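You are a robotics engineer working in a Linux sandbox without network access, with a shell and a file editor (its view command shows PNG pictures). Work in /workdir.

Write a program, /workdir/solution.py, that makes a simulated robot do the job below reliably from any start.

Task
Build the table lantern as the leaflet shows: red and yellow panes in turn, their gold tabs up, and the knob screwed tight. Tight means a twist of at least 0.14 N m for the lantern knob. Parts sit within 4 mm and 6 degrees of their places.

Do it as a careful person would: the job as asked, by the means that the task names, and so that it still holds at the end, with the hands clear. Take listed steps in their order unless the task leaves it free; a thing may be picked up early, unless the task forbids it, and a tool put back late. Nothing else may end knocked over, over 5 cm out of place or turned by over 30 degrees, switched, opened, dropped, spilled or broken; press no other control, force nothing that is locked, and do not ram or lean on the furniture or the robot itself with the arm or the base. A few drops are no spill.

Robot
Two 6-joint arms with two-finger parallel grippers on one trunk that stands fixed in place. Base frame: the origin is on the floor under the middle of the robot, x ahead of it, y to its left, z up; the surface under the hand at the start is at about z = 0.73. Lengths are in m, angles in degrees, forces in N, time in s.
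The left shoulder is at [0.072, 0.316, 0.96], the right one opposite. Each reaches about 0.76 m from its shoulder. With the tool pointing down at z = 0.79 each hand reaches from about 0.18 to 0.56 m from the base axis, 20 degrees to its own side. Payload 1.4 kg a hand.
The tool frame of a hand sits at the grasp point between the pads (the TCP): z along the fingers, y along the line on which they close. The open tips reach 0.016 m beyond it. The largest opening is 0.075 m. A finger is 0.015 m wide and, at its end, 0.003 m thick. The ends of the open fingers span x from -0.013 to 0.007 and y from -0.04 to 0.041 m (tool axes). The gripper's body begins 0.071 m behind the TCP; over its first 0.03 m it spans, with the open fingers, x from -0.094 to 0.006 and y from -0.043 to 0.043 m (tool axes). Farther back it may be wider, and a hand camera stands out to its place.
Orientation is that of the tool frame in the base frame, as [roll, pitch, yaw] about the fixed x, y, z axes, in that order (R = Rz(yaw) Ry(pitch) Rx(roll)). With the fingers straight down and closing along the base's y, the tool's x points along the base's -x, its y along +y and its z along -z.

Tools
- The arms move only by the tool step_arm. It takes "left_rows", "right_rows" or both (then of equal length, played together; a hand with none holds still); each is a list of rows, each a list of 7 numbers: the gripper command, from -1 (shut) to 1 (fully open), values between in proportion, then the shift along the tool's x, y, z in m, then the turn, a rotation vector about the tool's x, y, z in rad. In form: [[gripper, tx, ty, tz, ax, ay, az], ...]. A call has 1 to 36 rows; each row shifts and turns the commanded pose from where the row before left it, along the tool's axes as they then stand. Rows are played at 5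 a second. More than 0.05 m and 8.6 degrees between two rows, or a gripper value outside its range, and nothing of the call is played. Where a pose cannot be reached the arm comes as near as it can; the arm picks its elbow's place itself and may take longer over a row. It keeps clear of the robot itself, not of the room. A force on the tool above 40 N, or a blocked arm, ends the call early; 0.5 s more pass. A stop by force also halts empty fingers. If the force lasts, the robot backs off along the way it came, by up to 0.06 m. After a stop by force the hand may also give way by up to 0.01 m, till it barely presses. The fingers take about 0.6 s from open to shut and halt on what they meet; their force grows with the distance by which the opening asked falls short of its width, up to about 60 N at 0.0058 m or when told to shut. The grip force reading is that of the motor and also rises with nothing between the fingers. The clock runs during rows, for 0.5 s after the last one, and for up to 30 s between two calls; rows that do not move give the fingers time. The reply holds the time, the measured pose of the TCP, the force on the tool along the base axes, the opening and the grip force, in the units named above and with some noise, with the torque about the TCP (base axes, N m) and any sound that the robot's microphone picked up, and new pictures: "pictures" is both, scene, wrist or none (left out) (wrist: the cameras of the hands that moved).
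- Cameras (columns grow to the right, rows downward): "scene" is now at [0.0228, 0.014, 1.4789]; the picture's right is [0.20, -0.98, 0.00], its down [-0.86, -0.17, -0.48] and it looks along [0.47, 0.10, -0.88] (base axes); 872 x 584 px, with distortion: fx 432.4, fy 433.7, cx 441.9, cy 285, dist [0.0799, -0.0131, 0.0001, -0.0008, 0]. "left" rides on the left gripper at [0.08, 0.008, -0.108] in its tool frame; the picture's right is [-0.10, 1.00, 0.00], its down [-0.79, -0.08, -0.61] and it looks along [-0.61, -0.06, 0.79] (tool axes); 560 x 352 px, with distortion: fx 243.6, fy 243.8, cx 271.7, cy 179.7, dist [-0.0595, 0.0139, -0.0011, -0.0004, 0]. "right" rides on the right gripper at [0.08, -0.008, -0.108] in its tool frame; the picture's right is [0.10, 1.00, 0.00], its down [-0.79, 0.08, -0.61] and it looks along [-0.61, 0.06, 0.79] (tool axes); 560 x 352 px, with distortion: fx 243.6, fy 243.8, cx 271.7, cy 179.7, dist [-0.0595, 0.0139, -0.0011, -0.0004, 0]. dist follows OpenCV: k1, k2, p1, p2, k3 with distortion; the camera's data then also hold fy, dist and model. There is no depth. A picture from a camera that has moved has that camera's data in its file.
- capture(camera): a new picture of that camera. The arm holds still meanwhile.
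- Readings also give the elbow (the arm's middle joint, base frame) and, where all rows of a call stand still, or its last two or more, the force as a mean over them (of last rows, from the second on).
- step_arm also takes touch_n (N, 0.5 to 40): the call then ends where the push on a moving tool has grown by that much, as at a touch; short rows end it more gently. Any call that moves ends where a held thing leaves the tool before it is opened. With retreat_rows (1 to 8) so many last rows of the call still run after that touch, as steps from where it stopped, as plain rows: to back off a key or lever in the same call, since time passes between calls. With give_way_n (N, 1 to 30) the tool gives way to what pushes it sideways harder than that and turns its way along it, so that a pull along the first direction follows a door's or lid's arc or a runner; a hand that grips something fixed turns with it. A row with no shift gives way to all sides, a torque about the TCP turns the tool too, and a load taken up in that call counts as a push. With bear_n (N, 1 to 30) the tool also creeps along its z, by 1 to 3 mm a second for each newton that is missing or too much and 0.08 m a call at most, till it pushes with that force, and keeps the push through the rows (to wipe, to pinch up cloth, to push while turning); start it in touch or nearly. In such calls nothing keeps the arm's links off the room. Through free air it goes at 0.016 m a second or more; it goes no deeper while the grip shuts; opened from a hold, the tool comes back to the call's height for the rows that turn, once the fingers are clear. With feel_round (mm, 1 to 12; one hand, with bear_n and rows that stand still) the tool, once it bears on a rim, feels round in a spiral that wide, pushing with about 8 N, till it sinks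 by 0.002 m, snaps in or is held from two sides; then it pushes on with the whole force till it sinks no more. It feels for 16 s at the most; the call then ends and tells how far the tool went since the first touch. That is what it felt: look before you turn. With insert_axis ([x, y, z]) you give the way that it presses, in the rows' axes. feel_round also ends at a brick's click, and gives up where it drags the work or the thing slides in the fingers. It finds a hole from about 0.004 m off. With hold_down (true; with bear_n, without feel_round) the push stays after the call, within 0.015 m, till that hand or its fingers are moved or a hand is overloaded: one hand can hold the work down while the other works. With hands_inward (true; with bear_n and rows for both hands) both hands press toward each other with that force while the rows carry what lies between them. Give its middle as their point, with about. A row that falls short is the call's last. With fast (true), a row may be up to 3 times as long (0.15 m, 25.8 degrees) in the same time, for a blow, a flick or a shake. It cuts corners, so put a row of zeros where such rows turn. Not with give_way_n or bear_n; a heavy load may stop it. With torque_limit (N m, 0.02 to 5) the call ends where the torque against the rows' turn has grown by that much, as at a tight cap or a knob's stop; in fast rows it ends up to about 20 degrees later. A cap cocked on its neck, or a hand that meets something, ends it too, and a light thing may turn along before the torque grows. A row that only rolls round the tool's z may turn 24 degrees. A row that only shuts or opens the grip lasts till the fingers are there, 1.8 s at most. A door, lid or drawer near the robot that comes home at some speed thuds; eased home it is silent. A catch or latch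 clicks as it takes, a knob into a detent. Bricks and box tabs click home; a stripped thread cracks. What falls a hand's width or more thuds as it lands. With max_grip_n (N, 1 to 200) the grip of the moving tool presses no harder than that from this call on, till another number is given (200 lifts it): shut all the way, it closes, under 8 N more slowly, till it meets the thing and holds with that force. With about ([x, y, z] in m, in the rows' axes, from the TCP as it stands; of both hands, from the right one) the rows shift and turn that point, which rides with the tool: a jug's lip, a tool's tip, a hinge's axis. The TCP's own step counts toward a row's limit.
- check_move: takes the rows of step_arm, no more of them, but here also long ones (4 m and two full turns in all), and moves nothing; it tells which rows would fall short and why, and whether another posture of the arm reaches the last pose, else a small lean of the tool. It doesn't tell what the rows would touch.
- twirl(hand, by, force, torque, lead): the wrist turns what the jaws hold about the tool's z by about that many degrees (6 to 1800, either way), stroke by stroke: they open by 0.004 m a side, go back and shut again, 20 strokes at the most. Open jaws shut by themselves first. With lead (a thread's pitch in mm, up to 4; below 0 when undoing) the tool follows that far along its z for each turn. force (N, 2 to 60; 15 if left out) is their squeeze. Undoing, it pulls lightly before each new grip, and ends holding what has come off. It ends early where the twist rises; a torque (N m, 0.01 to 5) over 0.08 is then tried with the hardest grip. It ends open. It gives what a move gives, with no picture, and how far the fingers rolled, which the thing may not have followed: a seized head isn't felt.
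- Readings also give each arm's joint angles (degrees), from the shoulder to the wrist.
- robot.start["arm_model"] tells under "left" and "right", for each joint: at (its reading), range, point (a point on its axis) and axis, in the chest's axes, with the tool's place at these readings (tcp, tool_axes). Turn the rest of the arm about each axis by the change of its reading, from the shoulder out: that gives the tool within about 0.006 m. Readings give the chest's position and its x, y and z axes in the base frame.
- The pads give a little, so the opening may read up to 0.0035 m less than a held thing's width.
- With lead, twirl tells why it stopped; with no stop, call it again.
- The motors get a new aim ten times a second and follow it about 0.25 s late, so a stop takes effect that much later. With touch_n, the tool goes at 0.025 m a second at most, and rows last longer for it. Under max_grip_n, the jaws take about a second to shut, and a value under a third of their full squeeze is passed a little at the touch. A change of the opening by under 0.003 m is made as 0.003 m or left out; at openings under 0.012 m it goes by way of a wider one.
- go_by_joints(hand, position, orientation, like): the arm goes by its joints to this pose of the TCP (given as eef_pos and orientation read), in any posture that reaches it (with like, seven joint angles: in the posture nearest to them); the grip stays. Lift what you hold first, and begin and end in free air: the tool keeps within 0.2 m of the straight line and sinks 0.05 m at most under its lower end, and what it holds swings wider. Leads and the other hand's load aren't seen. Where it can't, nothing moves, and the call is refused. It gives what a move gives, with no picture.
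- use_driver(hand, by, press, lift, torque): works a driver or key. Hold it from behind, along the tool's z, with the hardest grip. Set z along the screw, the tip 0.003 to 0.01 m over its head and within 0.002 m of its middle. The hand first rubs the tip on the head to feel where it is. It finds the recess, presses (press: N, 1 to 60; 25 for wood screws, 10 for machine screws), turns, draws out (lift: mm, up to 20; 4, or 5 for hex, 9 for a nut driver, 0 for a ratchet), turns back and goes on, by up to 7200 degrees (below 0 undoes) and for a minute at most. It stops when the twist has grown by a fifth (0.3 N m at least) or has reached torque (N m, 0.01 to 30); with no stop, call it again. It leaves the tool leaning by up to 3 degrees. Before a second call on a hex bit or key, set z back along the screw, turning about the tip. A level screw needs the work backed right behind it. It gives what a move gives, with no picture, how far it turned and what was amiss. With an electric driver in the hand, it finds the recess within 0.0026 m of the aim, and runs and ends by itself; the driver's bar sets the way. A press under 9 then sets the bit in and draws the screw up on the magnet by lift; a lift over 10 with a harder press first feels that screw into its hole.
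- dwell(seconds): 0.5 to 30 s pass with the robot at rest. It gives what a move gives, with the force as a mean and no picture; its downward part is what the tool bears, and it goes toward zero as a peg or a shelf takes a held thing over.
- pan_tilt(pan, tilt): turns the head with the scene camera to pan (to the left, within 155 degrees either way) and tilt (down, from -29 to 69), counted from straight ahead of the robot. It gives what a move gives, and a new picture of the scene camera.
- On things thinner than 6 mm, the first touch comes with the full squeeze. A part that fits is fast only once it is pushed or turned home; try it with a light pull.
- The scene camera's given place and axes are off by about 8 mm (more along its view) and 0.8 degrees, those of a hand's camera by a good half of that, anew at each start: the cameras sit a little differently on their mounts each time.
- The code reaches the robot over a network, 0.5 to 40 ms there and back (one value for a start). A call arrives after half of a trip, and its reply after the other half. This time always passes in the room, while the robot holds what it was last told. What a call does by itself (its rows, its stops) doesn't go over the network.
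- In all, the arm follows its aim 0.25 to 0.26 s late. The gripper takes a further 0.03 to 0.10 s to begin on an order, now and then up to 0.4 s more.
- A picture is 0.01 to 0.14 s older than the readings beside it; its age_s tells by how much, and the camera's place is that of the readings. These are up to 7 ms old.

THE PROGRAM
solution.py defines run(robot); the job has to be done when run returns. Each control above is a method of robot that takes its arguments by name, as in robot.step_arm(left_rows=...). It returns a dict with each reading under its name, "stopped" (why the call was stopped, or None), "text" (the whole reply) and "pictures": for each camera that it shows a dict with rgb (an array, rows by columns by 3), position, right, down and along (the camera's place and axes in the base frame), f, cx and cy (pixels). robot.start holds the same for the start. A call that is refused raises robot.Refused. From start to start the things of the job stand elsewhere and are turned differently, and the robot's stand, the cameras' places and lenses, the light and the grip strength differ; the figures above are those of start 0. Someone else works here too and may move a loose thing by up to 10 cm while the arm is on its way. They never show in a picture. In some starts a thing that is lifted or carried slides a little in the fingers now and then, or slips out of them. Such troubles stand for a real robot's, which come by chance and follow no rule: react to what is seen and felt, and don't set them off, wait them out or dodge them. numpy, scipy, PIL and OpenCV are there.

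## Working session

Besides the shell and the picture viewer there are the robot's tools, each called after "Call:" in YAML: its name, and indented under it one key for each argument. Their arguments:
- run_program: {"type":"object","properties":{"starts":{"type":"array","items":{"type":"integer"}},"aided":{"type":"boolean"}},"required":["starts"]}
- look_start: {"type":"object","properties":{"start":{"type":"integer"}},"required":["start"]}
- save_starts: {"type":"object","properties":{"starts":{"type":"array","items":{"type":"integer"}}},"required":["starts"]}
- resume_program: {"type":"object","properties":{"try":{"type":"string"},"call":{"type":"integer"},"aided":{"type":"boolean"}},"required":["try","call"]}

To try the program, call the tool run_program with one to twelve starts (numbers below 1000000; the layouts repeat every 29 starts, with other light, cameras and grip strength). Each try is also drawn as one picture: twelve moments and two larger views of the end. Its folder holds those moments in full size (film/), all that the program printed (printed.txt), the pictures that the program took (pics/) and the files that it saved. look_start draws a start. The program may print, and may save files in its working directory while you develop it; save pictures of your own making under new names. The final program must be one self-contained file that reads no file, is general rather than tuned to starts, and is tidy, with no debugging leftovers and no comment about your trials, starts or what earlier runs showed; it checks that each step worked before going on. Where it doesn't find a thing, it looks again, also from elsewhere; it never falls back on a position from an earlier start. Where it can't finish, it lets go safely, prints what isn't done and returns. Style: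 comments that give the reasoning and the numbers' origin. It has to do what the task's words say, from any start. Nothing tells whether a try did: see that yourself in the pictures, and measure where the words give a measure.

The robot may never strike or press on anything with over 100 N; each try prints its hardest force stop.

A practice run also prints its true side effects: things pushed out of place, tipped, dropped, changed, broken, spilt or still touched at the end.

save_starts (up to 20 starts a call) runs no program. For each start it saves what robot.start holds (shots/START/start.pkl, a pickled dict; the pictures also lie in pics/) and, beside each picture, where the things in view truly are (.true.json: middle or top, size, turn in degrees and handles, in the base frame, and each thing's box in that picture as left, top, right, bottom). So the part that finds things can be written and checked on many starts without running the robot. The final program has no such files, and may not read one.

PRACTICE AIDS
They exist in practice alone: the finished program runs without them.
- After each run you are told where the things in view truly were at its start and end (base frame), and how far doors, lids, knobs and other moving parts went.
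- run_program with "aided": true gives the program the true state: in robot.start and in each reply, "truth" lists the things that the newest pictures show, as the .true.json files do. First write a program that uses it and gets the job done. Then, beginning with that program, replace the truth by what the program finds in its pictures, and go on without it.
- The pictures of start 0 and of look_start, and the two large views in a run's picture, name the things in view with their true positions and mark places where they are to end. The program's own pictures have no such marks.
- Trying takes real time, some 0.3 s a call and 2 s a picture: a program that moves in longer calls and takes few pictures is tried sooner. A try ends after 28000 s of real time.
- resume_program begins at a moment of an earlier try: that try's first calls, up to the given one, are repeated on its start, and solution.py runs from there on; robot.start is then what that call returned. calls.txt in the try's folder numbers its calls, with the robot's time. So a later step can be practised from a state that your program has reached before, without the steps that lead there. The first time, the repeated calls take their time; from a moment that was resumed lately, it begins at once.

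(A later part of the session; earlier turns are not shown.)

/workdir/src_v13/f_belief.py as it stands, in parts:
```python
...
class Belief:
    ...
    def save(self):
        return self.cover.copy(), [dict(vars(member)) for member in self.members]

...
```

Call:
run_program:
  starts: [198,181,182,183,184,185,186,187,188,189,194,201]

```text
start 198: the program ran to its end; ended at 1371 s after 768 calls; force stops 0; side effects: none; picture: runs/048_start198/film.png
truly, at the start (base frame, m): lantern foot middle [0.53, 0.141, 0.75], turned 178.0 degrees; battery candle middle [0.536, -0.008, 0.777], turned 121.0 degrees; lantern post middle [0.318, 0.356, 0.82], turned -177.0 degrees; lantern post middle [0.373, 0.359, 0.82], turned -177.0 degrees; lantern post middle [0.428, 0.362, 0.82], turned -177.0 degrees; lantern post middle [0.321, 0.302, 0.82], turned -177.0 degrees; lantern post middle [0.376, 0.305, 0.82], turned -177.0 degrees; lantern post middle [0.431, 0.308, 0.82], turned -177.0 degrees; fish pane middle [0.365, 0.456, 0.82], turned -79.0 degrees; blossom pane middle [0.411, 0.465, 0.82], turned -79.0 degrees; fish pane middle [0.509, 0.484, 0.82], turned -79.0 degrees; blossom pane middle [0.463, 0.475, 0.82], turned -79.0 degrees; fish pane middle [0.558, 0.493, 0.82], turned -79.0 degrees; blossom pane middle [0.608, 0.502, 0.82], turned -79.0 degrees; crown frame middle [0.366, -0.144, 0.736], turned -88.0 degrees; lantern roof middle [0.559, -0.244, 0.779], turned -97.0 degrees
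truly, at the end (base frame, m): lantern foot middle [0.476, 0.176, 0.75], turned -158.0 degrees; lantern post middle [0.555, 0.207, 0.827], turned 112.0 degrees; lantern post middle [0.488, 0.26, 0.827], turned 158.0 degrees; lantern post middle [0.409, 0.229, 0.827], turned 155.0 degrees; lantern post middle [0.542, 0.122, 0.827], turned 109.0 degrees; lantern post middle [0.463, 0.092, 0.827], turned 155.0 degrees; lantern post middle [0.396, 0.144, 0.827], turned 155.0 degrees; fish pane middle [0.43, 0.118, 0.832], turned 141.0 degrees; blossom pane middle [0.522, 0.233, 0.832], turned 141.0 degrees; fish pane middle [0.449, 0.244, 0.832], turned -160.0 degrees; blossom pane middle [0.402, 0.186, 0.832], turned -99.0 degrees; crown frame middle [0.476, 0.175, 0.891], turned -39.0 degrees; lantern roof middle [0.476, 0.175, 0.938], turned -40.0 degrees; lantern knob middle [0.476, 0.175, 0.993], turned -131.0 degrees; post holder middle [0.374, 0.332, 0.746], turned -87.0 degrees; pane rack middle [0.486, 0.479, 0.75], turned -79.0 degrees
The lantern is built and its knob is tight.

start 181: the program ran to its end; ended at 1393 s after 742 calls; force stops 0; side effects: none; picture: runs/048_start181/film.png
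truly, at the start (base frame, m): lantern foot middle [0.42, 0.028, 0.75], turned -10.0 degrees; battery candle middle [0.555, -0.167, 0.777], turned -110.0 degrees; lantern post middle [0.251, 0.27, 0.82], turned -171.0 degrees; lantern post middle [0.306, 0.275, 0.82], turned -175.0 degrees; lantern post middle [0.361, 0.28, 0.82], turned -175.0 degrees; lantern post middle [0.256, 0.216, 0.82], turned -175.0 degrees; lantern post middle [0.311, 0.221, 0.82], turned -175.0 degrees; lantern post middle [0.366, 0.226, 0.82], turned -175.0 degrees; fish pane middle [0.263, 0.369, 0.82], turned -65.0 degrees; blossom pane middle [0.305, 0.389, 0.82], turned -65.0 degrees; fish pane middle [0.396, 0.432, 0.82], turned -65.0 degrees; blossom pane middle [0.353, 0.412, 0.82], turned -65.0 degrees; fish pane middle [0.441, 0.453, 0.82], turned -65.0 degrees; blossom pane middle [0.486, 0.474, 0.82], turned -65.0 degrees; crown frame middle [0.304, -0.252, 0.736], turned -84.0 degrees; lantern roof middle [0.643, -0.341, 0.779], turned 171.0 degrees
truly, at the end (base frame, m): lantern foot middle [0.42, 0.028, 0.75], turned -10.0 degrees; lantern post middle [0.475, 0.092, 0.827], turned 94.0 degrees; lantern post middle [0.391, 0.108, 0.827], turned 153.0 degrees; lantern post middle [0.364, -0.037, 0.827], turned 93.0 degrees; lantern post middle [0.336, 0.043, 0.827], turned 152.0 degrees; fish pane middle [0.405, -0.044, 0.832], turned -12.0 degrees; blossom pane middle [0.434, 0.1, 0.832], turned -11.0 degrees; blossom pane middle [0.35, 0.003, 0.832], turned -71.0 degrees; fish pane middle [0.364, 0.076, 0.832], turned -131.0 degrees; blossom pane middle [0.474, -0.021, 0.832], turned -131.0 degrees; crown frame middle [0.42, 0.028, 0.891], turned -131.0 degrees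; lantern roof middle [0.42, 0.028, 0.938], turned -132.0 degrees; lantern knob middle [0.42, 0.028, 0.993], turned -148.0 degrees; pane rack middle [0.375, 0.422, 0.75], turned -65.0 degrees; post holder middle [0.308, 0.248, 0.746], turned -85.0 degrees
The lantern is built and its knob is tight.

start 182: the program ran to its end; ended at 1390 s after 767 calls; force stops 0; side effects: none; picture: runs/048_start182/film.png
truly, at the start (base frame, m): lantern foot middle [0.47, 0.096, 0.75], turned -83.0 degrees; battery candle middle [0.627, 0.125, 0.777], turned -52.0 degrees; lantern post middle [0.408, 0.322, 0.82], turned 177.0 degrees; lantern post middle [0.463, 0.318, 0.82], turned 177.0 degrees; lantern post middle [0.518, 0.315, 0.82], turned 177.0 degrees; lantern post middle [0.405, 0.268, 0.82], turned 177.0 degrees; lantern post middle [0.46, 0.264, 0.82], turned 177.0 degrees; lantern post middle [0.515, 0.261, 0.82], turned 177.0 degrees; fish pane middle [0.37, 0.425, 0.82], turned -84.0 degrees; blossom pane middle [0.417, 0.43, 0.82], turned -84.0 degrees; fish pane middle [0.517, 0.44, 0.82], turned -84.0 degrees; blossom pane middle [0.47, 0.435, 0.82], turned -84.0 degrees; fish pane middle [0.566, 0.445, 0.82], turned -84.0 degrees; blossom pane middle [0.616, 0.45, 0.82], turned -84.0 degrees; crown frame middle [0.443, -0.195, 0.736], turned -98.0 degrees; lantern roof middle [0.716, -0.336, 0.779], turned -138.0 degrees
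truly, at the end (base frame, m): lantern foot middle [0.439, 0.086, 0.75], turned -96.0 degrees; battery candle middle [0.44, 0.086, 0.803], turned -73.0 degrees; lantern post middle [0.517, 0.121, 0.827], turned 145.0 degrees; lantern post middle [0.448, 0.171, 0.827], turned 145.0 degrees; lantern post middle [0.371, 0.136, 0.827], turned 145.0 degrees; lantern post middle [0.431, 0.001, 0.827], turned 144.0 degrees; lantern post middle [0.362, 0.051, 0.827], turned 128.0 degrees; fish pane middle [0.484, 0.145, 0.832], turned 143.0 degrees; blossom pane middle [0.395, 0.027, 0.832], turned 143.0 degrees; fish pane middle [0.366, 0.094, 0.832], turned -97.0 degrees; blossom pane middle [0.409, 0.153, 0.832], turned -156.0 degrees; crown frame middle [0.44, 0.086, 0.891], turned -96.0 degrees; lantern roof middle [0.44, 0.086, 0.938], turned -98.0 degrees; lantern knob middle [0.44, 0.086, 0.993], turned -149.0 degrees; post holder middle [0.461, 0.292, 0.746], turned -94.0 degrees; pane rack middle [0.493, 0.437, 0.75], turned -84.0 degrees
The lantern is built and its knob is tight.

start 183: the program ran to its end; ended at 1406 s after 769 calls; force stops 0; side effects: none; picture: runs/048_start183/film.png
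truly, at the start (base frame, m): lantern foot middle [0.406, 0.008, 0.75], turned 177.0 degrees; battery candle middle [0.595, 0.115, 0.777], turned -77.0 degrees; lantern post middle [0.335, 0.208, 0.82], turned 178.0 degrees; lantern post middle [0.39, 0.206, 0.82], turned 178.0 degrees; lantern post middle [0.445, 0.204, 0.82], turned 178.0 degrees; lantern post middle [0.333, 0.154, 0.82], turned 178.0 degrees; lantern post middle [0.388, 0.152, 0.82], turned 178.0 degrees; lantern post middle [0.443, 0.15, 0.82], turned 178.0 degrees; fish pane middle [0.476, 0.312, 0.82], turned -87.0 degrees; blossom pane middle [0.523, 0.314, 0.82], turned -87.0 degrees; fish pane middle [0.623, 0.318, 0.82], turned -87.0 degrees; blossom pane middle [0.576, 0.316, 0.82], turned -87.0 degrees; fish pane middle [0.673, 0.32, 0.82], turned -87.0 degrees; blossom pane middle [0.723, 0.323, 0.82], turned -87.0 degrees; crown frame middle [0.396, -0.248, 0.736], turned -77.0 degrees; lantern roof middle [0.58, -0.323, 0.779], turned -87.0 degrees
truly, at the end (base frame, m): lantern foot middle [0.373, 0.013, 0.75], turned 165.0 degrees; battery candle middle [0.373, 0.014, 0.803], turned -77.0 degrees; lantern post middle [0.433, 0.073, 0.827], turned 166.0 degrees; lantern post middle [0.351, 0.095, 0.827], turned 166.0 degrees; lantern post middle [0.313, -0.047, 0.827], turned 137.0 degrees; lantern post middle [0.291, 0.036, 0.827], turned 147.0 degrees; fish pane middle [0.393, 0.084, 0.832], turned -16.0 degrees; fish pane middle [0.425, -0.039, 0.832], turned -136.0 degrees; fish pane middle [0.302, -0.005, 0.832], turned -76.0 degrees; blossom pane middle [0.321, 0.065, 0.832], turned -136.0 degrees; crown frame middle [0.373, 0.013, 0.891], turned -16.0 degrees; lantern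 roof middle [0.373, 0.013, 0.938], turned -17.0 degrees; lantern knob middle [0.373, 0.013, 0.993], turned -134.0 degrees; post holder middle [0.389, 0.179, 0.746], turned -92.0 degrees
The lantern is built and its knob is tight.

start 184: the program ran to its end; ended at 1360 s after 751 calls; force stops 0; side effects: none; picture: runs/048_start184/film.png
truly, at the start (base frame, m): lantern foot middle [0.411, 0.085, 0.75], turned -95.0 degrees; battery candle middle [0.593, 0.191, 0.777], turned -85.0 degrees; lantern post middle [0.338, 0.33, 0.82], turned 175.0 degrees; lantern post middle [0.393, 0.325, 0.82], turned 175.0 degrees; lantern post middle [0.448, 0.321, 0.82], turned 175.0 degrees; lantern post middle [0.334, 0.276, 0.82], turned 175.0 degrees; lantern post middle [0.388, 0.272, 0.82], turned 175.0 degrees; lantern post middle [0.443, 0.267, 0.82], turned 175.0 degrees; fish pane middle [0.396, 0.434, 0.82], turned -74.0 degrees; blossom pane middle [0.441, 0.447, 0.82], turned -74.0 degrees; fish pane middle [0.538, 0.474, 0.82], turned -74.0 degrees; blossom pane middle [0.492, 0.461, 0.82], turned -74.0 degrees; fish pane middle [0.586, 0.487, 0.82], turned -74.0 degrees; blossom pane middle [0.634, 0.501, 0.82], turned -74.0 degrees; crown frame middle [0.375, -0.177, 0.736], turned -87.0 degrees; lantern roof middle [0.556, -0.308, 0.779], turned -106.0 degrees
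truly, at the end (base frame, m): lantern foot middle [0.411, 0.085, 0.75], turned -95.0 degrees; battery candle middle [0.411, 0.084, 0.803], turned -119.0 degrees; lantern post middle [0.489, 0.12, 0.827], turned 116.0 degrees; lantern post middle [0.419, 0.169, 0.827], turned 146.0 degrees; lantern post middle [0.342, 0.134, 0.827], turned 128.0 degrees; lantern post middle [0.403, 0.0, 0.827], turned 123.0 degrees; lantern post middle [0.334, 0.049, 0.827], turned 125.0 degrees; fish pane middle [0.455, 0.144, 0.832], turned 144.0 degrees; blossom pane middle [0.368, 0.025, 0.832], turned 144.0 degrees; fish pane middle [0.338, 0.09, 0.832], turned -96.0 degrees; blossom pane middle [0.382, 0.152, 0.832], turned -156.0 degrees; crown frame middle [0.411, 0.085, 0.891], turned -36.0 degrees; lantern roof middle [0.411, 0.085, 0.938], turned -37.0 degrees; lantern knob middle [0.411, 0.085, 0.993], turned -147.0 degrees; post holder middle [0.39, 0.299, 0.746], turned -95.0 degrees; pane rack middle [0.515, 0.467, 0.75], turned -74.0 degrees
Trouble: the crown slipped out of the fingers
The lantern is built and its knob is tight.

start 185: the program ran to its end; ended at 1446 s after 797 calls; force stops 0; side effects: none; picture: runs/048_start185/film.png
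truly, at the start (base frame, m): lantern foot middle [0.316, 0.022, 0.75], turned -176.0 degrees; lantern post middle [0.317, 0.233, 0.82], turned 177.0 degrees; lantern post middle [0.372, 0.231, 0.82], turned 177.0 degrees; lantern post middle [0.427, 0.228, 0.82], turned 177.0 degrees; lantern post middle [0.315, 0.179, 0.82], turned 177.0 degrees; lantern post middle [0.37, 0.177, 0.82], turned 177.0 degrees; lantern post middle [0.425, 0.174, 0.82], turned 177.0 degrees; fish pane middle [0.268, 0.391, 0.82], turned -97.0 degrees; blossom pane middle [0.315, 0.385, 0.82], turned -97.0 degrees; fish pane middle [0.415, 0.372, 0.82], turned -97.0 degrees; blossom pane middle [0.368, 0.378, 0.82], turned -97.0 degrees; fish pane middle [0.464, 0.366, 0.82], turned -97.0 degrees; blossom pane middle [0.514, 0.359, 0.82], turned -97.0 degrees; crown frame middle [0.385, -0.258, 0.736], turned -92.0 degrees; lantern roof middle [0.532, -0.406, 0.779], turned -66.0 degrees; lantern knob middle [0.285, -0.407, 0.744], turned 45.0 degrees
truly, at the end (base frame, m): lantern foot middle [0.316, 0.022, 0.75], turned -176.0 degrees; lantern post middle [0.364, -0.049, 0.827], turned 166.0 degrees; lantern post middle [0.279, -0.055, 0.827], turned 139.0 degrees; lantern post middle [0.231, 0.016, 0.827], turned 125.0 degrees; lantern post middle [0.401, 0.028, 0.827], turned 123.0 degrees; lantern post middle [0.353, 0.098, 0.827], turned 155.0 degrees; lantern post middle [0.268, 0.092, 0.827], turned 123.0 degrees; fish pane middle [0.255, -0.02, 0.832], turned 124.0 degrees; blossom pane middle [0.378, 0.062, 0.832], turned 123.0 degrees; fish pane middle [0.311, 0.095, 0.832], turned -177.0 degrees; blossom pane middle [0.25, 0.053, 0.832], turned -117.0 degrees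; crown frame middle [0.316, 0.022, 0.891], turned -56.0 degrees; lantern roof middle [0.316, 0.022, 0.938], turned 2.0 degrees; lantern knob middle [0.316, 0.022, 0.993], turned -131.0 degrees; pane rack middle [0.391, 0.375, 0.75], turned -97.0 degrees; post holder middle [0.371, 0.204, 0.746], turned -93.0 degrees
Trouble: the candle slipped out of the fingers
The lantern is built and its knob is tight.

start 186: the program ran to its end; ended at 1390 s after 738 calls; force stops 0; side effects: none; picture: runs/048_start186/film.png
truly, at the start (base frame, m): lantern foot middle [0.378, -0.012, 0.75], turned -80.0 degrees; battery candle middle [0.537, -0.04, 0.777], turned 16.0 degrees; lantern post middle [0.346, 0.22, 0.82], turned 175.0 degrees; lantern post middle [0.401, 0.216, 0.82], turned 175.0 degrees; lantern post middle [0.456, 0.211, 0.82], turned 175.0 degrees; lantern post middle [0.342, 0.166, 0.82], turned 175.0 degrees; lantern post middle [0.397, 0.162, 0.82], turned 175.0 degrees; lantern post middle [0.451, 0.157, 0.82], turned 175.0 degrees; fish pane middle [0.266, 0.312, 0.82], turned -92.0 degrees; blossom pane middle [0.312, 0.31, 0.82], turned -92.0 degrees; fish pane middle [0.412, 0.306, 0.82], turned -92.0 degrees; blossom pane middle [0.365, 0.308, 0.82], turned -92.0 degrees; fish pane middle [0.462, 0.304, 0.82], turned -92.0 degrees; blossom pane middle [0.512, 0.303, 0.82], turned -92.0 degrees; crown frame middle [0.391, -0.275, 0.736], turned -107.0 degrees; lantern roof middle [0.65, -0.296, 0.779], turned -89.0 degrees
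truly, at the end (base frame, m): lantern foot middle [0.378, -0.012, 0.75], turned -80.0 degrees; battery candle middle [0.378, -0.011, 0.803], turned 26.0 degrees; lantern post middle [0.458, -0.041, 0.827], turned 163.0 degrees; lantern post middle [0.443, 0.043, 0.827], turned 158.0 degrees; lantern post middle [0.363, 0.072, 0.827], turned 161.0 degrees; lantern post middle [0.312, -0.067, 0.827], turned 132.0 degrees; lantern post middle [0.297, 0.017, 0.827], turned 146.0 degrees; fish pane middle [0.353, -0.081, 0.832], turned 159.0 degrees; blossom pane middle [0.404, 0.057, 0.832], turned 159.0 degrees; fish pane middle [0.45, 0.001, 0.832], turned -80.0 degrees; blossom pane middle [0.305, -0.025, 0.832], turned 99.0 degrees; fish pane middle [0.331, 0.045, 0.832], turned -141.0 degrees; crown frame middle [0.378, -0.012, 0.891], turned -20.0 degrees; lantern roof middle [0.378, -0.012, 0.938], turned -22.0 degrees; lantern knob middle [0.378, -0.012, 0.993], turned -172.0 degrees; pane rack middle [0.388, 0.307, 0.75], turned -92.0 degrees
The lantern is built and its knob is tight.

start 187: the program ran to its end; ended at 1372 s after 774 calls; force stops 0; side effects: none; picture: runs/048_start187/film.png
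truly, at the start (base frame, m): lantern foot middle [0.464, -0.053, 0.75], turned 167.0 degrees; battery candle middle [0.622, -0.254, 0.777], turned 70.0 degrees; lantern post middle [0.41, 0.171, 0.82], turned -164.0 degrees; lantern post middle [0.463, 0.186, 0.82], turned -164.0 degrees; lantern post middle [0.516, 0.201, 0.82], turned -164.0 degrees; lantern post middle [0.424, 0.119, 0.82], turned -164.0 degrees; lantern post middle [0.477, 0.134, 0.82], turned -164.0 degrees; lantern post middle [0.53, 0.149, 0.82], turned -164.0 degrees; fish pane middle [0.392, 0.299, 0.82], turned -75.0 degrees; blossom pane middle [0.437, 0.311, 0.82], turned -75.0 degrees; fish pane middle [0.534, 0.338, 0.82], turned -75.0 degrees; blossom pane middle [0.488, 0.325, 0.82], turned -75.0 degrees; fish pane middle [0.582, 0.351, 0.82], turned -75.0 degrees; blossom pane middle [0.63, 0.364, 0.82], turned -75.0 degrees; crown frame middle [0.406, -0.311, 0.736], turned -81.0 degrees; lantern roof middle [0.568, -0.478, 0.779], turned -111.0 degrees
truly, at the end (base frame, m): lantern foot middle [0.369, -0.007, 0.75], turned 143.0 degrees; battery candle middle [0.368, -0.006, 0.803], turned 107.0 degrees; lantern post middle [0.437, -0.058, 0.827], turned 171.0 degrees; lantern post middle [0.447, 0.027, 0.827], turned 167.0 degrees; lantern post middle [0.379, 0.078, 0.827], turned 176.0 degrees; lantern post middle [0.358, -0.091, 0.827], turned 172.0 degrees; lantern post middle [0.291, -0.04, 0.827], turned 156.0 degrees; lantern post middle [0.301, 0.044, 0.827], turned 156.0 degrees; fish pane middle [0.325, -0.066, 0.832], turned -38.0 degrees; blossom pane middle [0.414, 0.051, 0.832], turned -38.0 degrees; fish pane middle [0.342, 0.062, 0.832], turned -158.0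 degrees; blossom pane middle [0.296, 0.002, 0.832], turned -98.0 degrees; blossom pane middle [0.397, -0.075, 0.832], turned -158.0 degrees; crown frame middle [0.369, -0.007, 0.891], turned -37.0 degrees; lantern roof middle [0.369, -0.007, 0.938], turned -39.0 degrees; lantern knob middle [0.369, -0.007, 0.993], turned -143.0 degrees
The lantern is built and its knob is tight.

start 188: the program ran to its end; ended at 1455 s after 775 calls; force stops 0; side effects: none; picture: runs/048_start188/film.png
truly, at the start (base frame, m): lantern foot middle [0.366, -0.061, 0.75], turned -96.0 degrees; battery candle middle [0.553, -0.243, 0.777], turned -120.0 degrees; lantern post middle [0.325, 0.174, 0.82], turned -173.0 degrees; lantern post middle [0.379, 0.181, 0.82], turned -173.0 degrees; lantern post middle [0.434, 0.188, 0.82], turned -173.0 degrees; lantern post middle [0.332, 0.12, 0.82], turned -173.0 degrees; lantern post middle [0.386, 0.127, 0.82], turned -173.0 degrees; lantern post middle [0.441, 0.135, 0.82], turned -173.0 degrees; fish pane middle [0.355, 0.305, 0.82], turned -88.0 degrees; blossom pane middle [0.403, 0.307, 0.82], turned -88.0 degrees; fish pane middle [0.502, 0.312, 0.82], turned -88.0 degrees; blossom pane middle [0.455, 0.31, 0.82], turned -88.0 degrees; fish pane middle [0.552, 0.314, 0.82], turned -88.0 degrees; blossom pane middle [0.602, 0.316, 0.82], turned -88.0 degrees; crown frame middle [0.339, -0.329, 0.736], turned -64.0 degrees; lantern roof middle [0.631, -0.5, 0.779], turned 120.0 degrees
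truly, at the end (base frame, m): lantern foot middle [0.346, -0.048, 0.75], turned -108.0 degrees; lantern post middle [0.403, -0.112, 0.827], turned 131.0 degrees; lantern post middle [0.429, -0.03, 0.827], turned 157.0 degrees; lantern post middle [0.373, 0.033, 0.827], turned 148.0 degrees; lantern post middle [0.319, -0.129, 0.827], turned 162.0 degrees; lantern post middle [0.263, -0.066, 0.827], turned 142.0 degrees; lantern post middle [0.289, 0.015, 0.827], turned 148.0 degrees; fish pane middle [0.402, 0.0, 0.832], turned -49.0 degrees; blossom pane middle [0.291, -0.097, 0.832], turned -49.0 degrees; fish pane middle [0.359, -0.121, 0.832], turned -169.0 degrees; blossom pane middle [0.331, 0.024, 0.832], turned -169.0 degrees; fish pane middle [0.276, -0.025, 0.832], turned -109.0 degrees; crown frame middle [0.346, -0.048, 0.891], turned -48.0 degrees; lantern roof middle [0.346, -0.048, 0.938], turned -170.0 degrees; lantern knob middle [0.346, -0.048, 0.993], turned -80.0 degrees; pane rack middle [0.479, 0.311, 0.75], turned -88.0 degrees
The lantern is built and its knob is tight.

start 189: the program ran to its end; ended at 1430 s after 768 calls; force stops 0; side effects: none; picture: runs/048_start189/film.png
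truly, at the start (base frame, m): lantern foot middle [0.352, 0.12, 0.75], turned -173.0 degrees; battery candle middle [0.601, -0.071, 0.777], turned 124.0 degrees; lantern post middle [0.365, 0.322, 0.82], turned 180.0 degrees; lantern post middle [0.42, 0.322, 0.82], turned 180.0 degrees; lantern post middle [0.475, 0.322, 0.82], turned 180.0 degrees; lantern post middle [0.365, 0.268, 0.82], turned 180.0 degrees; lantern post middle [0.42, 0.268, 0.82], turned 180.0 degrees; lantern post middle [0.475, 0.268, 0.82], turned 180.0 degrees; fish pane middle [0.416, 0.42, 0.82], turned -62.0 degrees; blossom pane middle [0.458, 0.442, 0.82], turned -62.0 degrees; fish pane middle [0.546, 0.489, 0.82], turned -62.0 degrees; blossom pane middle [0.505, 0.467, 0.82], turned -62.0 degrees; fish pane middle [0.59, 0.512, 0.82], turned -62.0 degrees; blossom pane middle [0.635, 0.536, 0.82], turned -62.0 degrees; crown frame middle [0.362, -0.128, 0.736], turned -82.0 degrees; lantern roof middle [0.632, -0.327, 0.779], turned 109.0 degrees
truly, at the end (base frame, m): lantern foot middle [0.352, 0.12, 0.75], turned -173.0 degrees; lantern post middle [0.319, 0.042, 0.827], turned 125.0 degrees; lantern post middle [0.268, 0.11, 0.827], turned 84.0 degrees; lantern post middle [0.436, 0.131, 0.827], turned 141.0 degrees; lantern post middle [0.385, 0.199, 0.827], turned 159.0 degrees; lantern post middle [0.301, 0.188, 0.827], turned -142.0 degrees; fish pane middle [0.412, 0.164, 0.832], turned -54.0 degrees; blossom pane middle [0.294, 0.075, 0.832], turned -53.0 degrees; fish pane middle [0.284, 0.149, 0.832], turned -113.0 degrees; blossom pane middle [0.344, 0.194, 0.832], turned -174.0 degrees; crown frame middle [0.352, 0.12, 0.891], turned 7.0 degrees; lantern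 roof middle [0.352, 0.12, 0.938], turned 125.0 degrees; lantern knob middle [0.352, 0.12, 0.993], turned -75.0 degrees; post holder middle [0.42, 0.295, 0.746], turned -90.0 degrees; pane rack middle [0.525, 0.478, 0.75], turned -62.0 degrees
Trouble: the roof slipped out of the fingers
Trouble: the knob is not where it was
The lantern is built and its knob is tight.

start 194: the program ran to its end; ended at 1349 s after 747 calls; force stops 0; side effects: none; picture: runs/048_start194/film.png
truly, at the start (base frame, m): lantern foot middle [0.361, -0.038, 0.75], turned 179.0 degrees; battery candle middle [0.417, -0.242, 0.777], turned -12.0 degrees; lantern post middle [0.429, 0.157, 0.82], turned -173.0 degrees; lantern post middle [0.483, 0.164, 0.82], turned -173.0 degrees; lantern post middle [0.538, 0.171, 0.82], turned -173.0 degrees; lantern post middle [0.435, 0.103, 0.82], turned -173.0 degrees; lantern post middle [0.49, 0.11, 0.82], turned -173.0 degrees; lantern post middle [0.545, 0.117, 0.82], turned -173.0 degrees; fish pane middle [0.259, 0.298, 0.82], turned -79.0 degrees; blossom pane middle [0.304, 0.311, 0.82], turned -79.0 degrees; fish pane middle [0.402, 0.33, 0.82], turned -79.0 degrees; blossom pane middle [0.354, 0.321, 0.82], turned -79.0 degrees; fish pane middle [0.451, 0.34, 0.82], turned -79.0 degrees; blossom pane middle [0.5, 0.349, 0.82], turned -79.0 degrees; crown frame middle [0.281, -0.405, 0.736], turned 85.0 degrees; lantern roof middle [0.566, -0.509, 0.779], turned -15.0 degrees
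truly, at the end (base frame, m): lantern foot middle [0.361, -0.038, 0.75], turned 179.0 degrees; lantern post middle [0.402, -0.113, 0.827], turned 161.0 degrees; lantern post middle [0.317, -0.111, 0.827], turned 150.0 degrees; lantern post middle [0.275, -0.037, 0.827], turned 140.0 degrees; lantern post middle [0.446, -0.039, 0.827], turned 159.0 degrees; lantern post middle [0.404, 0.035, 0.827], turned 161.0 degrees; lantern post middle [0.319, 0.036, 0.827], turned 163.0 degrees; fish pane middle [0.425, -0.002, 0.832], turned -62.0 degrees; blossom pane middle [0.296, -0.073, 0.832], turned -62.0 degrees; fish pane middle [0.359, -0.112, 0.832], turned 179.0 degrees; blossom pane middle [0.423, -0.077, 0.832], turned -121.0 degrees; fish pane middle [0.298, 0.0, 0.832], turned -122.0 degrees; blossom pane middle [0.363, 0.035, 0.832], turned 178.0 degrees; crown frame middle [0.361, -0.038, 0.891], turned 59.0 degrees; lantern roof middle [0.361, -0.038, 0.938], turned 57.0 degrees; lantern knob middle [0.361, -0.038, 0.993], turned -77.0 degrees
The lantern is built and its knob is tight.

start 201: the program ran to its end; ended at 1304 s after 733 calls; force stops 0; side effects: none; picture: runs/048_start201/film.png
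truly, at the start (base frame, m): lantern foot middle [0.399, 0.136, 0.75], turned -92.0 degrees; battery candle middle [0.544, 0.077, 0.777], turned 3.0 degrees; lantern post middle [0.305, 0.367, 0.82], turned -163.0 degrees; lantern post middle [0.358, 0.383, 0.82], turned -163.0 degrees; lantern post middle [0.41, 0.4, 0.82], turned -163.0 degrees; lantern post middle [0.321, 0.315, 0.82], turned -163.0 degrees; lantern post middle [0.374, 0.332, 0.82], turned -163.0 degrees; lantern post middle [0.426, 0.348, 0.82], turned -163.0 degrees; fish pane middle [0.336, 0.507, 0.82], turned -94.0 degrees; blossom pane middle [0.384, 0.504, 0.82], turned -94.0 degrees; fish pane middle [0.483, 0.497, 0.82], turned -94.0 degrees; blossom pane middle [0.436, 0.5, 0.82], turned -94.0 degrees; fish pane middle [0.533, 0.494, 0.82], turned -94.0 degrees; blossom pane middle [0.583, 0.491, 0.82], turned -94.0 degrees; crown frame middle [0.34, -0.144, 0.736], turned -71.0 degrees; lantern roof middle [0.583, -0.159, 0.779], turned -6.0 degrees
truly, at the end (base frame, m): lantern foot middle [0.399, 0.136, 0.75], turned -92.0 degrees; lantern post middle [0.396, 0.051, 0.827], turned 148.0 degrees; lantern post middle [0.324, 0.096, 0.827], turned 133.0 degrees; lantern post middle [0.474, 0.176, 0.827], turned 119.0 degrees; lantern post middle [0.401, 0.221, 0.827], turned 179.0 degrees; lantern post middle [0.326, 0.181, 0.827], turned 134.0 degrees; fish pane middle [0.359, 0.074, 0.832], turned 148.0 degrees; blossom pane middle [0.438, 0.199, 0.832], turned 147.0 degrees; blossom pane middle [0.325, 0.14, 0.832], turned -93.0 degrees; fish pane middle [0.365, 0.202, 0.832], turned -153.0 degrees; crown frame middle [0.399, 0.136, 0.891], turned -32.0 degrees; lantern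 roof middle [0.399, 0.136, 0.938], turned 26.0 degrees; lantern knob middle [0.399, 0.136, 0.993], turned -63.0 degrees; post holder middle [0.365, 0.357, 0.746], turned -73.0 degrees; pane rack middle [0.46, 0.499, 0.75], turned -94.0 degrees
The lantern is built and its knob is tight.
```

```bash
cd /workdir; cmp solution.py final_v13.py && cmp solution.py runs/048_start201/solution.py && echo same; for d in runs/048_*; do echo "$d: $(cat $d/printed.txt | tr '\n' '|')"; done; grep -il "leant\|blocked" runs/048_*/*.txt; ls runs/048_start189/film; python3 -c "
from PIL import Image; print(Image.open('runs/048_start189/film.png').size)"; sed -n 1,20p solution.py; grep -n -i "#.*\(trial\|earlier run\|start [0-9]\|debug\|layout\)" solution.py
```

```text
same
runs/048_start181: The lantern is built and its knob is tight.|
runs/048_start182: The lantern is built and its knob is tight.|
runs/048_start183: The lantern is built and its knob is tight.|
runs/048_start184: Trouble: the crown slipped out of the fingers|The lantern is built and its knob is tight.|
runs/048_start185: Trouble: the candle slipped out of the fingers|The lantern is built and its knob is tight.|
runs/048_start186: The lantern is built and its knob is tight.|
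runs/048_start187: The lantern is built and its knob is tight.|
runs/048_start188: The lantern is built and its knob is tight.|
runs/048_start189: Trouble: the roof slipped out of the fingers|Trouble: the knob is not where it was|The lantern is built and its knob is tight.|
runs/048_start194: The lantern is built and its knob is tight.|
runs/048_start198: The lantern is built and its knob is tight.|
runs/048_start201: The lantern is built and its knob is tight.|
00_0s.png
01_224s.png
02_452s.png
03_585s.png
04_686s.png
05_775s.png
06_889s.png
07_952s.png
08_1006s.png
09_1096s.png
10_1197s.png
11_1430s.png
(1280, 1000)
"""Builds the table lantern: candle, six posts, crown, six panes in turn, roof and knob.

The arms' readings are off by far more than the parts' fits allow, so the cameras guide every move. Edge models
of the parts are matched to the pictures, and one filter learns from them where the parts, the cameras and the
arms truly are. One hand takes and fits a part while the other looks on from the side. A step counts as done
only when the pictures show it; otherwise the robot looks everything over and tries again.

Poses are 4 x 4 matrices; lengths are in m and angles in radians unless a comment says otherwise.
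"""
import itertools
from collections import namedtuple
from functools import lru_cache

import cv2
import numpy as np
from scipy.spatial import ConvexHull, cKDTree
from scipy.spatial.transform import Rotation

MM = 0.001
DEG = np.pi / 180
```

View /workdir/runs/048_start189/film.png

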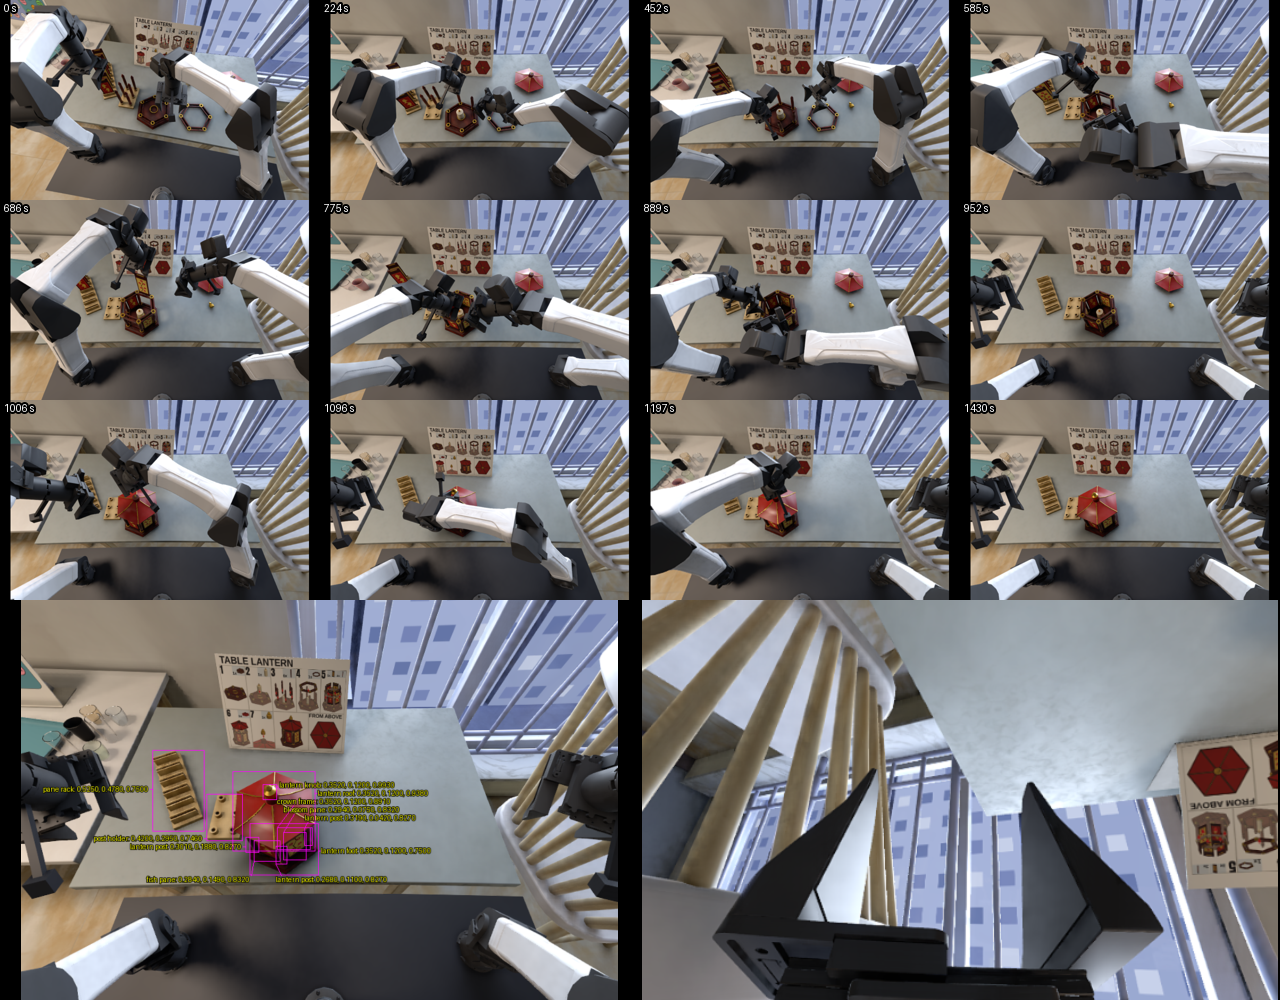

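```bash
cd /workdir; python3 - <<'EOF'
from PIL import Image, ImageDraw
import glob
W=Image.new('RGB',(4*440,3*295))
for i,d in enumerate(sorted(glob.glob('runs/048_*'))):
    im=Image.open(sorted(glob.glob(d+'/film/11_*'))[0]).convert('RGB'); w,h=im.size
    im=im.crop((int(.17*w),int(.15*h),int(.83*w),int(.81*h))).resize((440,295),Image.LANCZOS); ImageDraw.Draw(im).text((4,4),d[-3:],fill='yellow')
    W.paste(im,(440*(i%4),295*(i//4)))
W.save('view/ends048.png')
EOF
```

```text
(no output)
```

View /workdir/view/ends048.png

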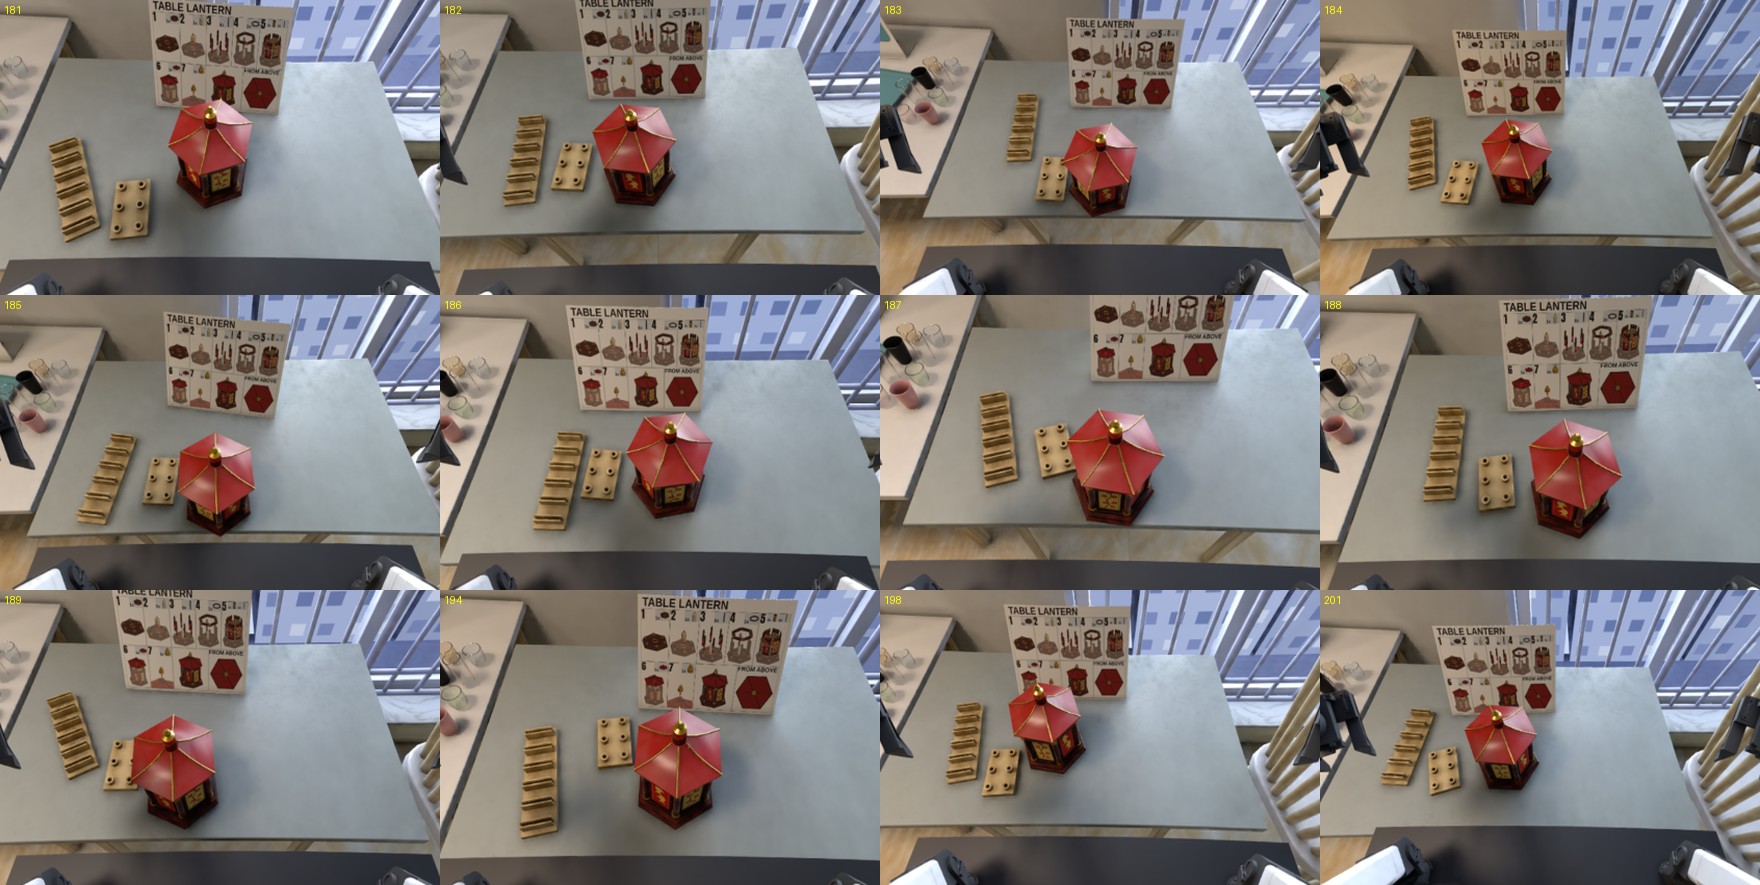

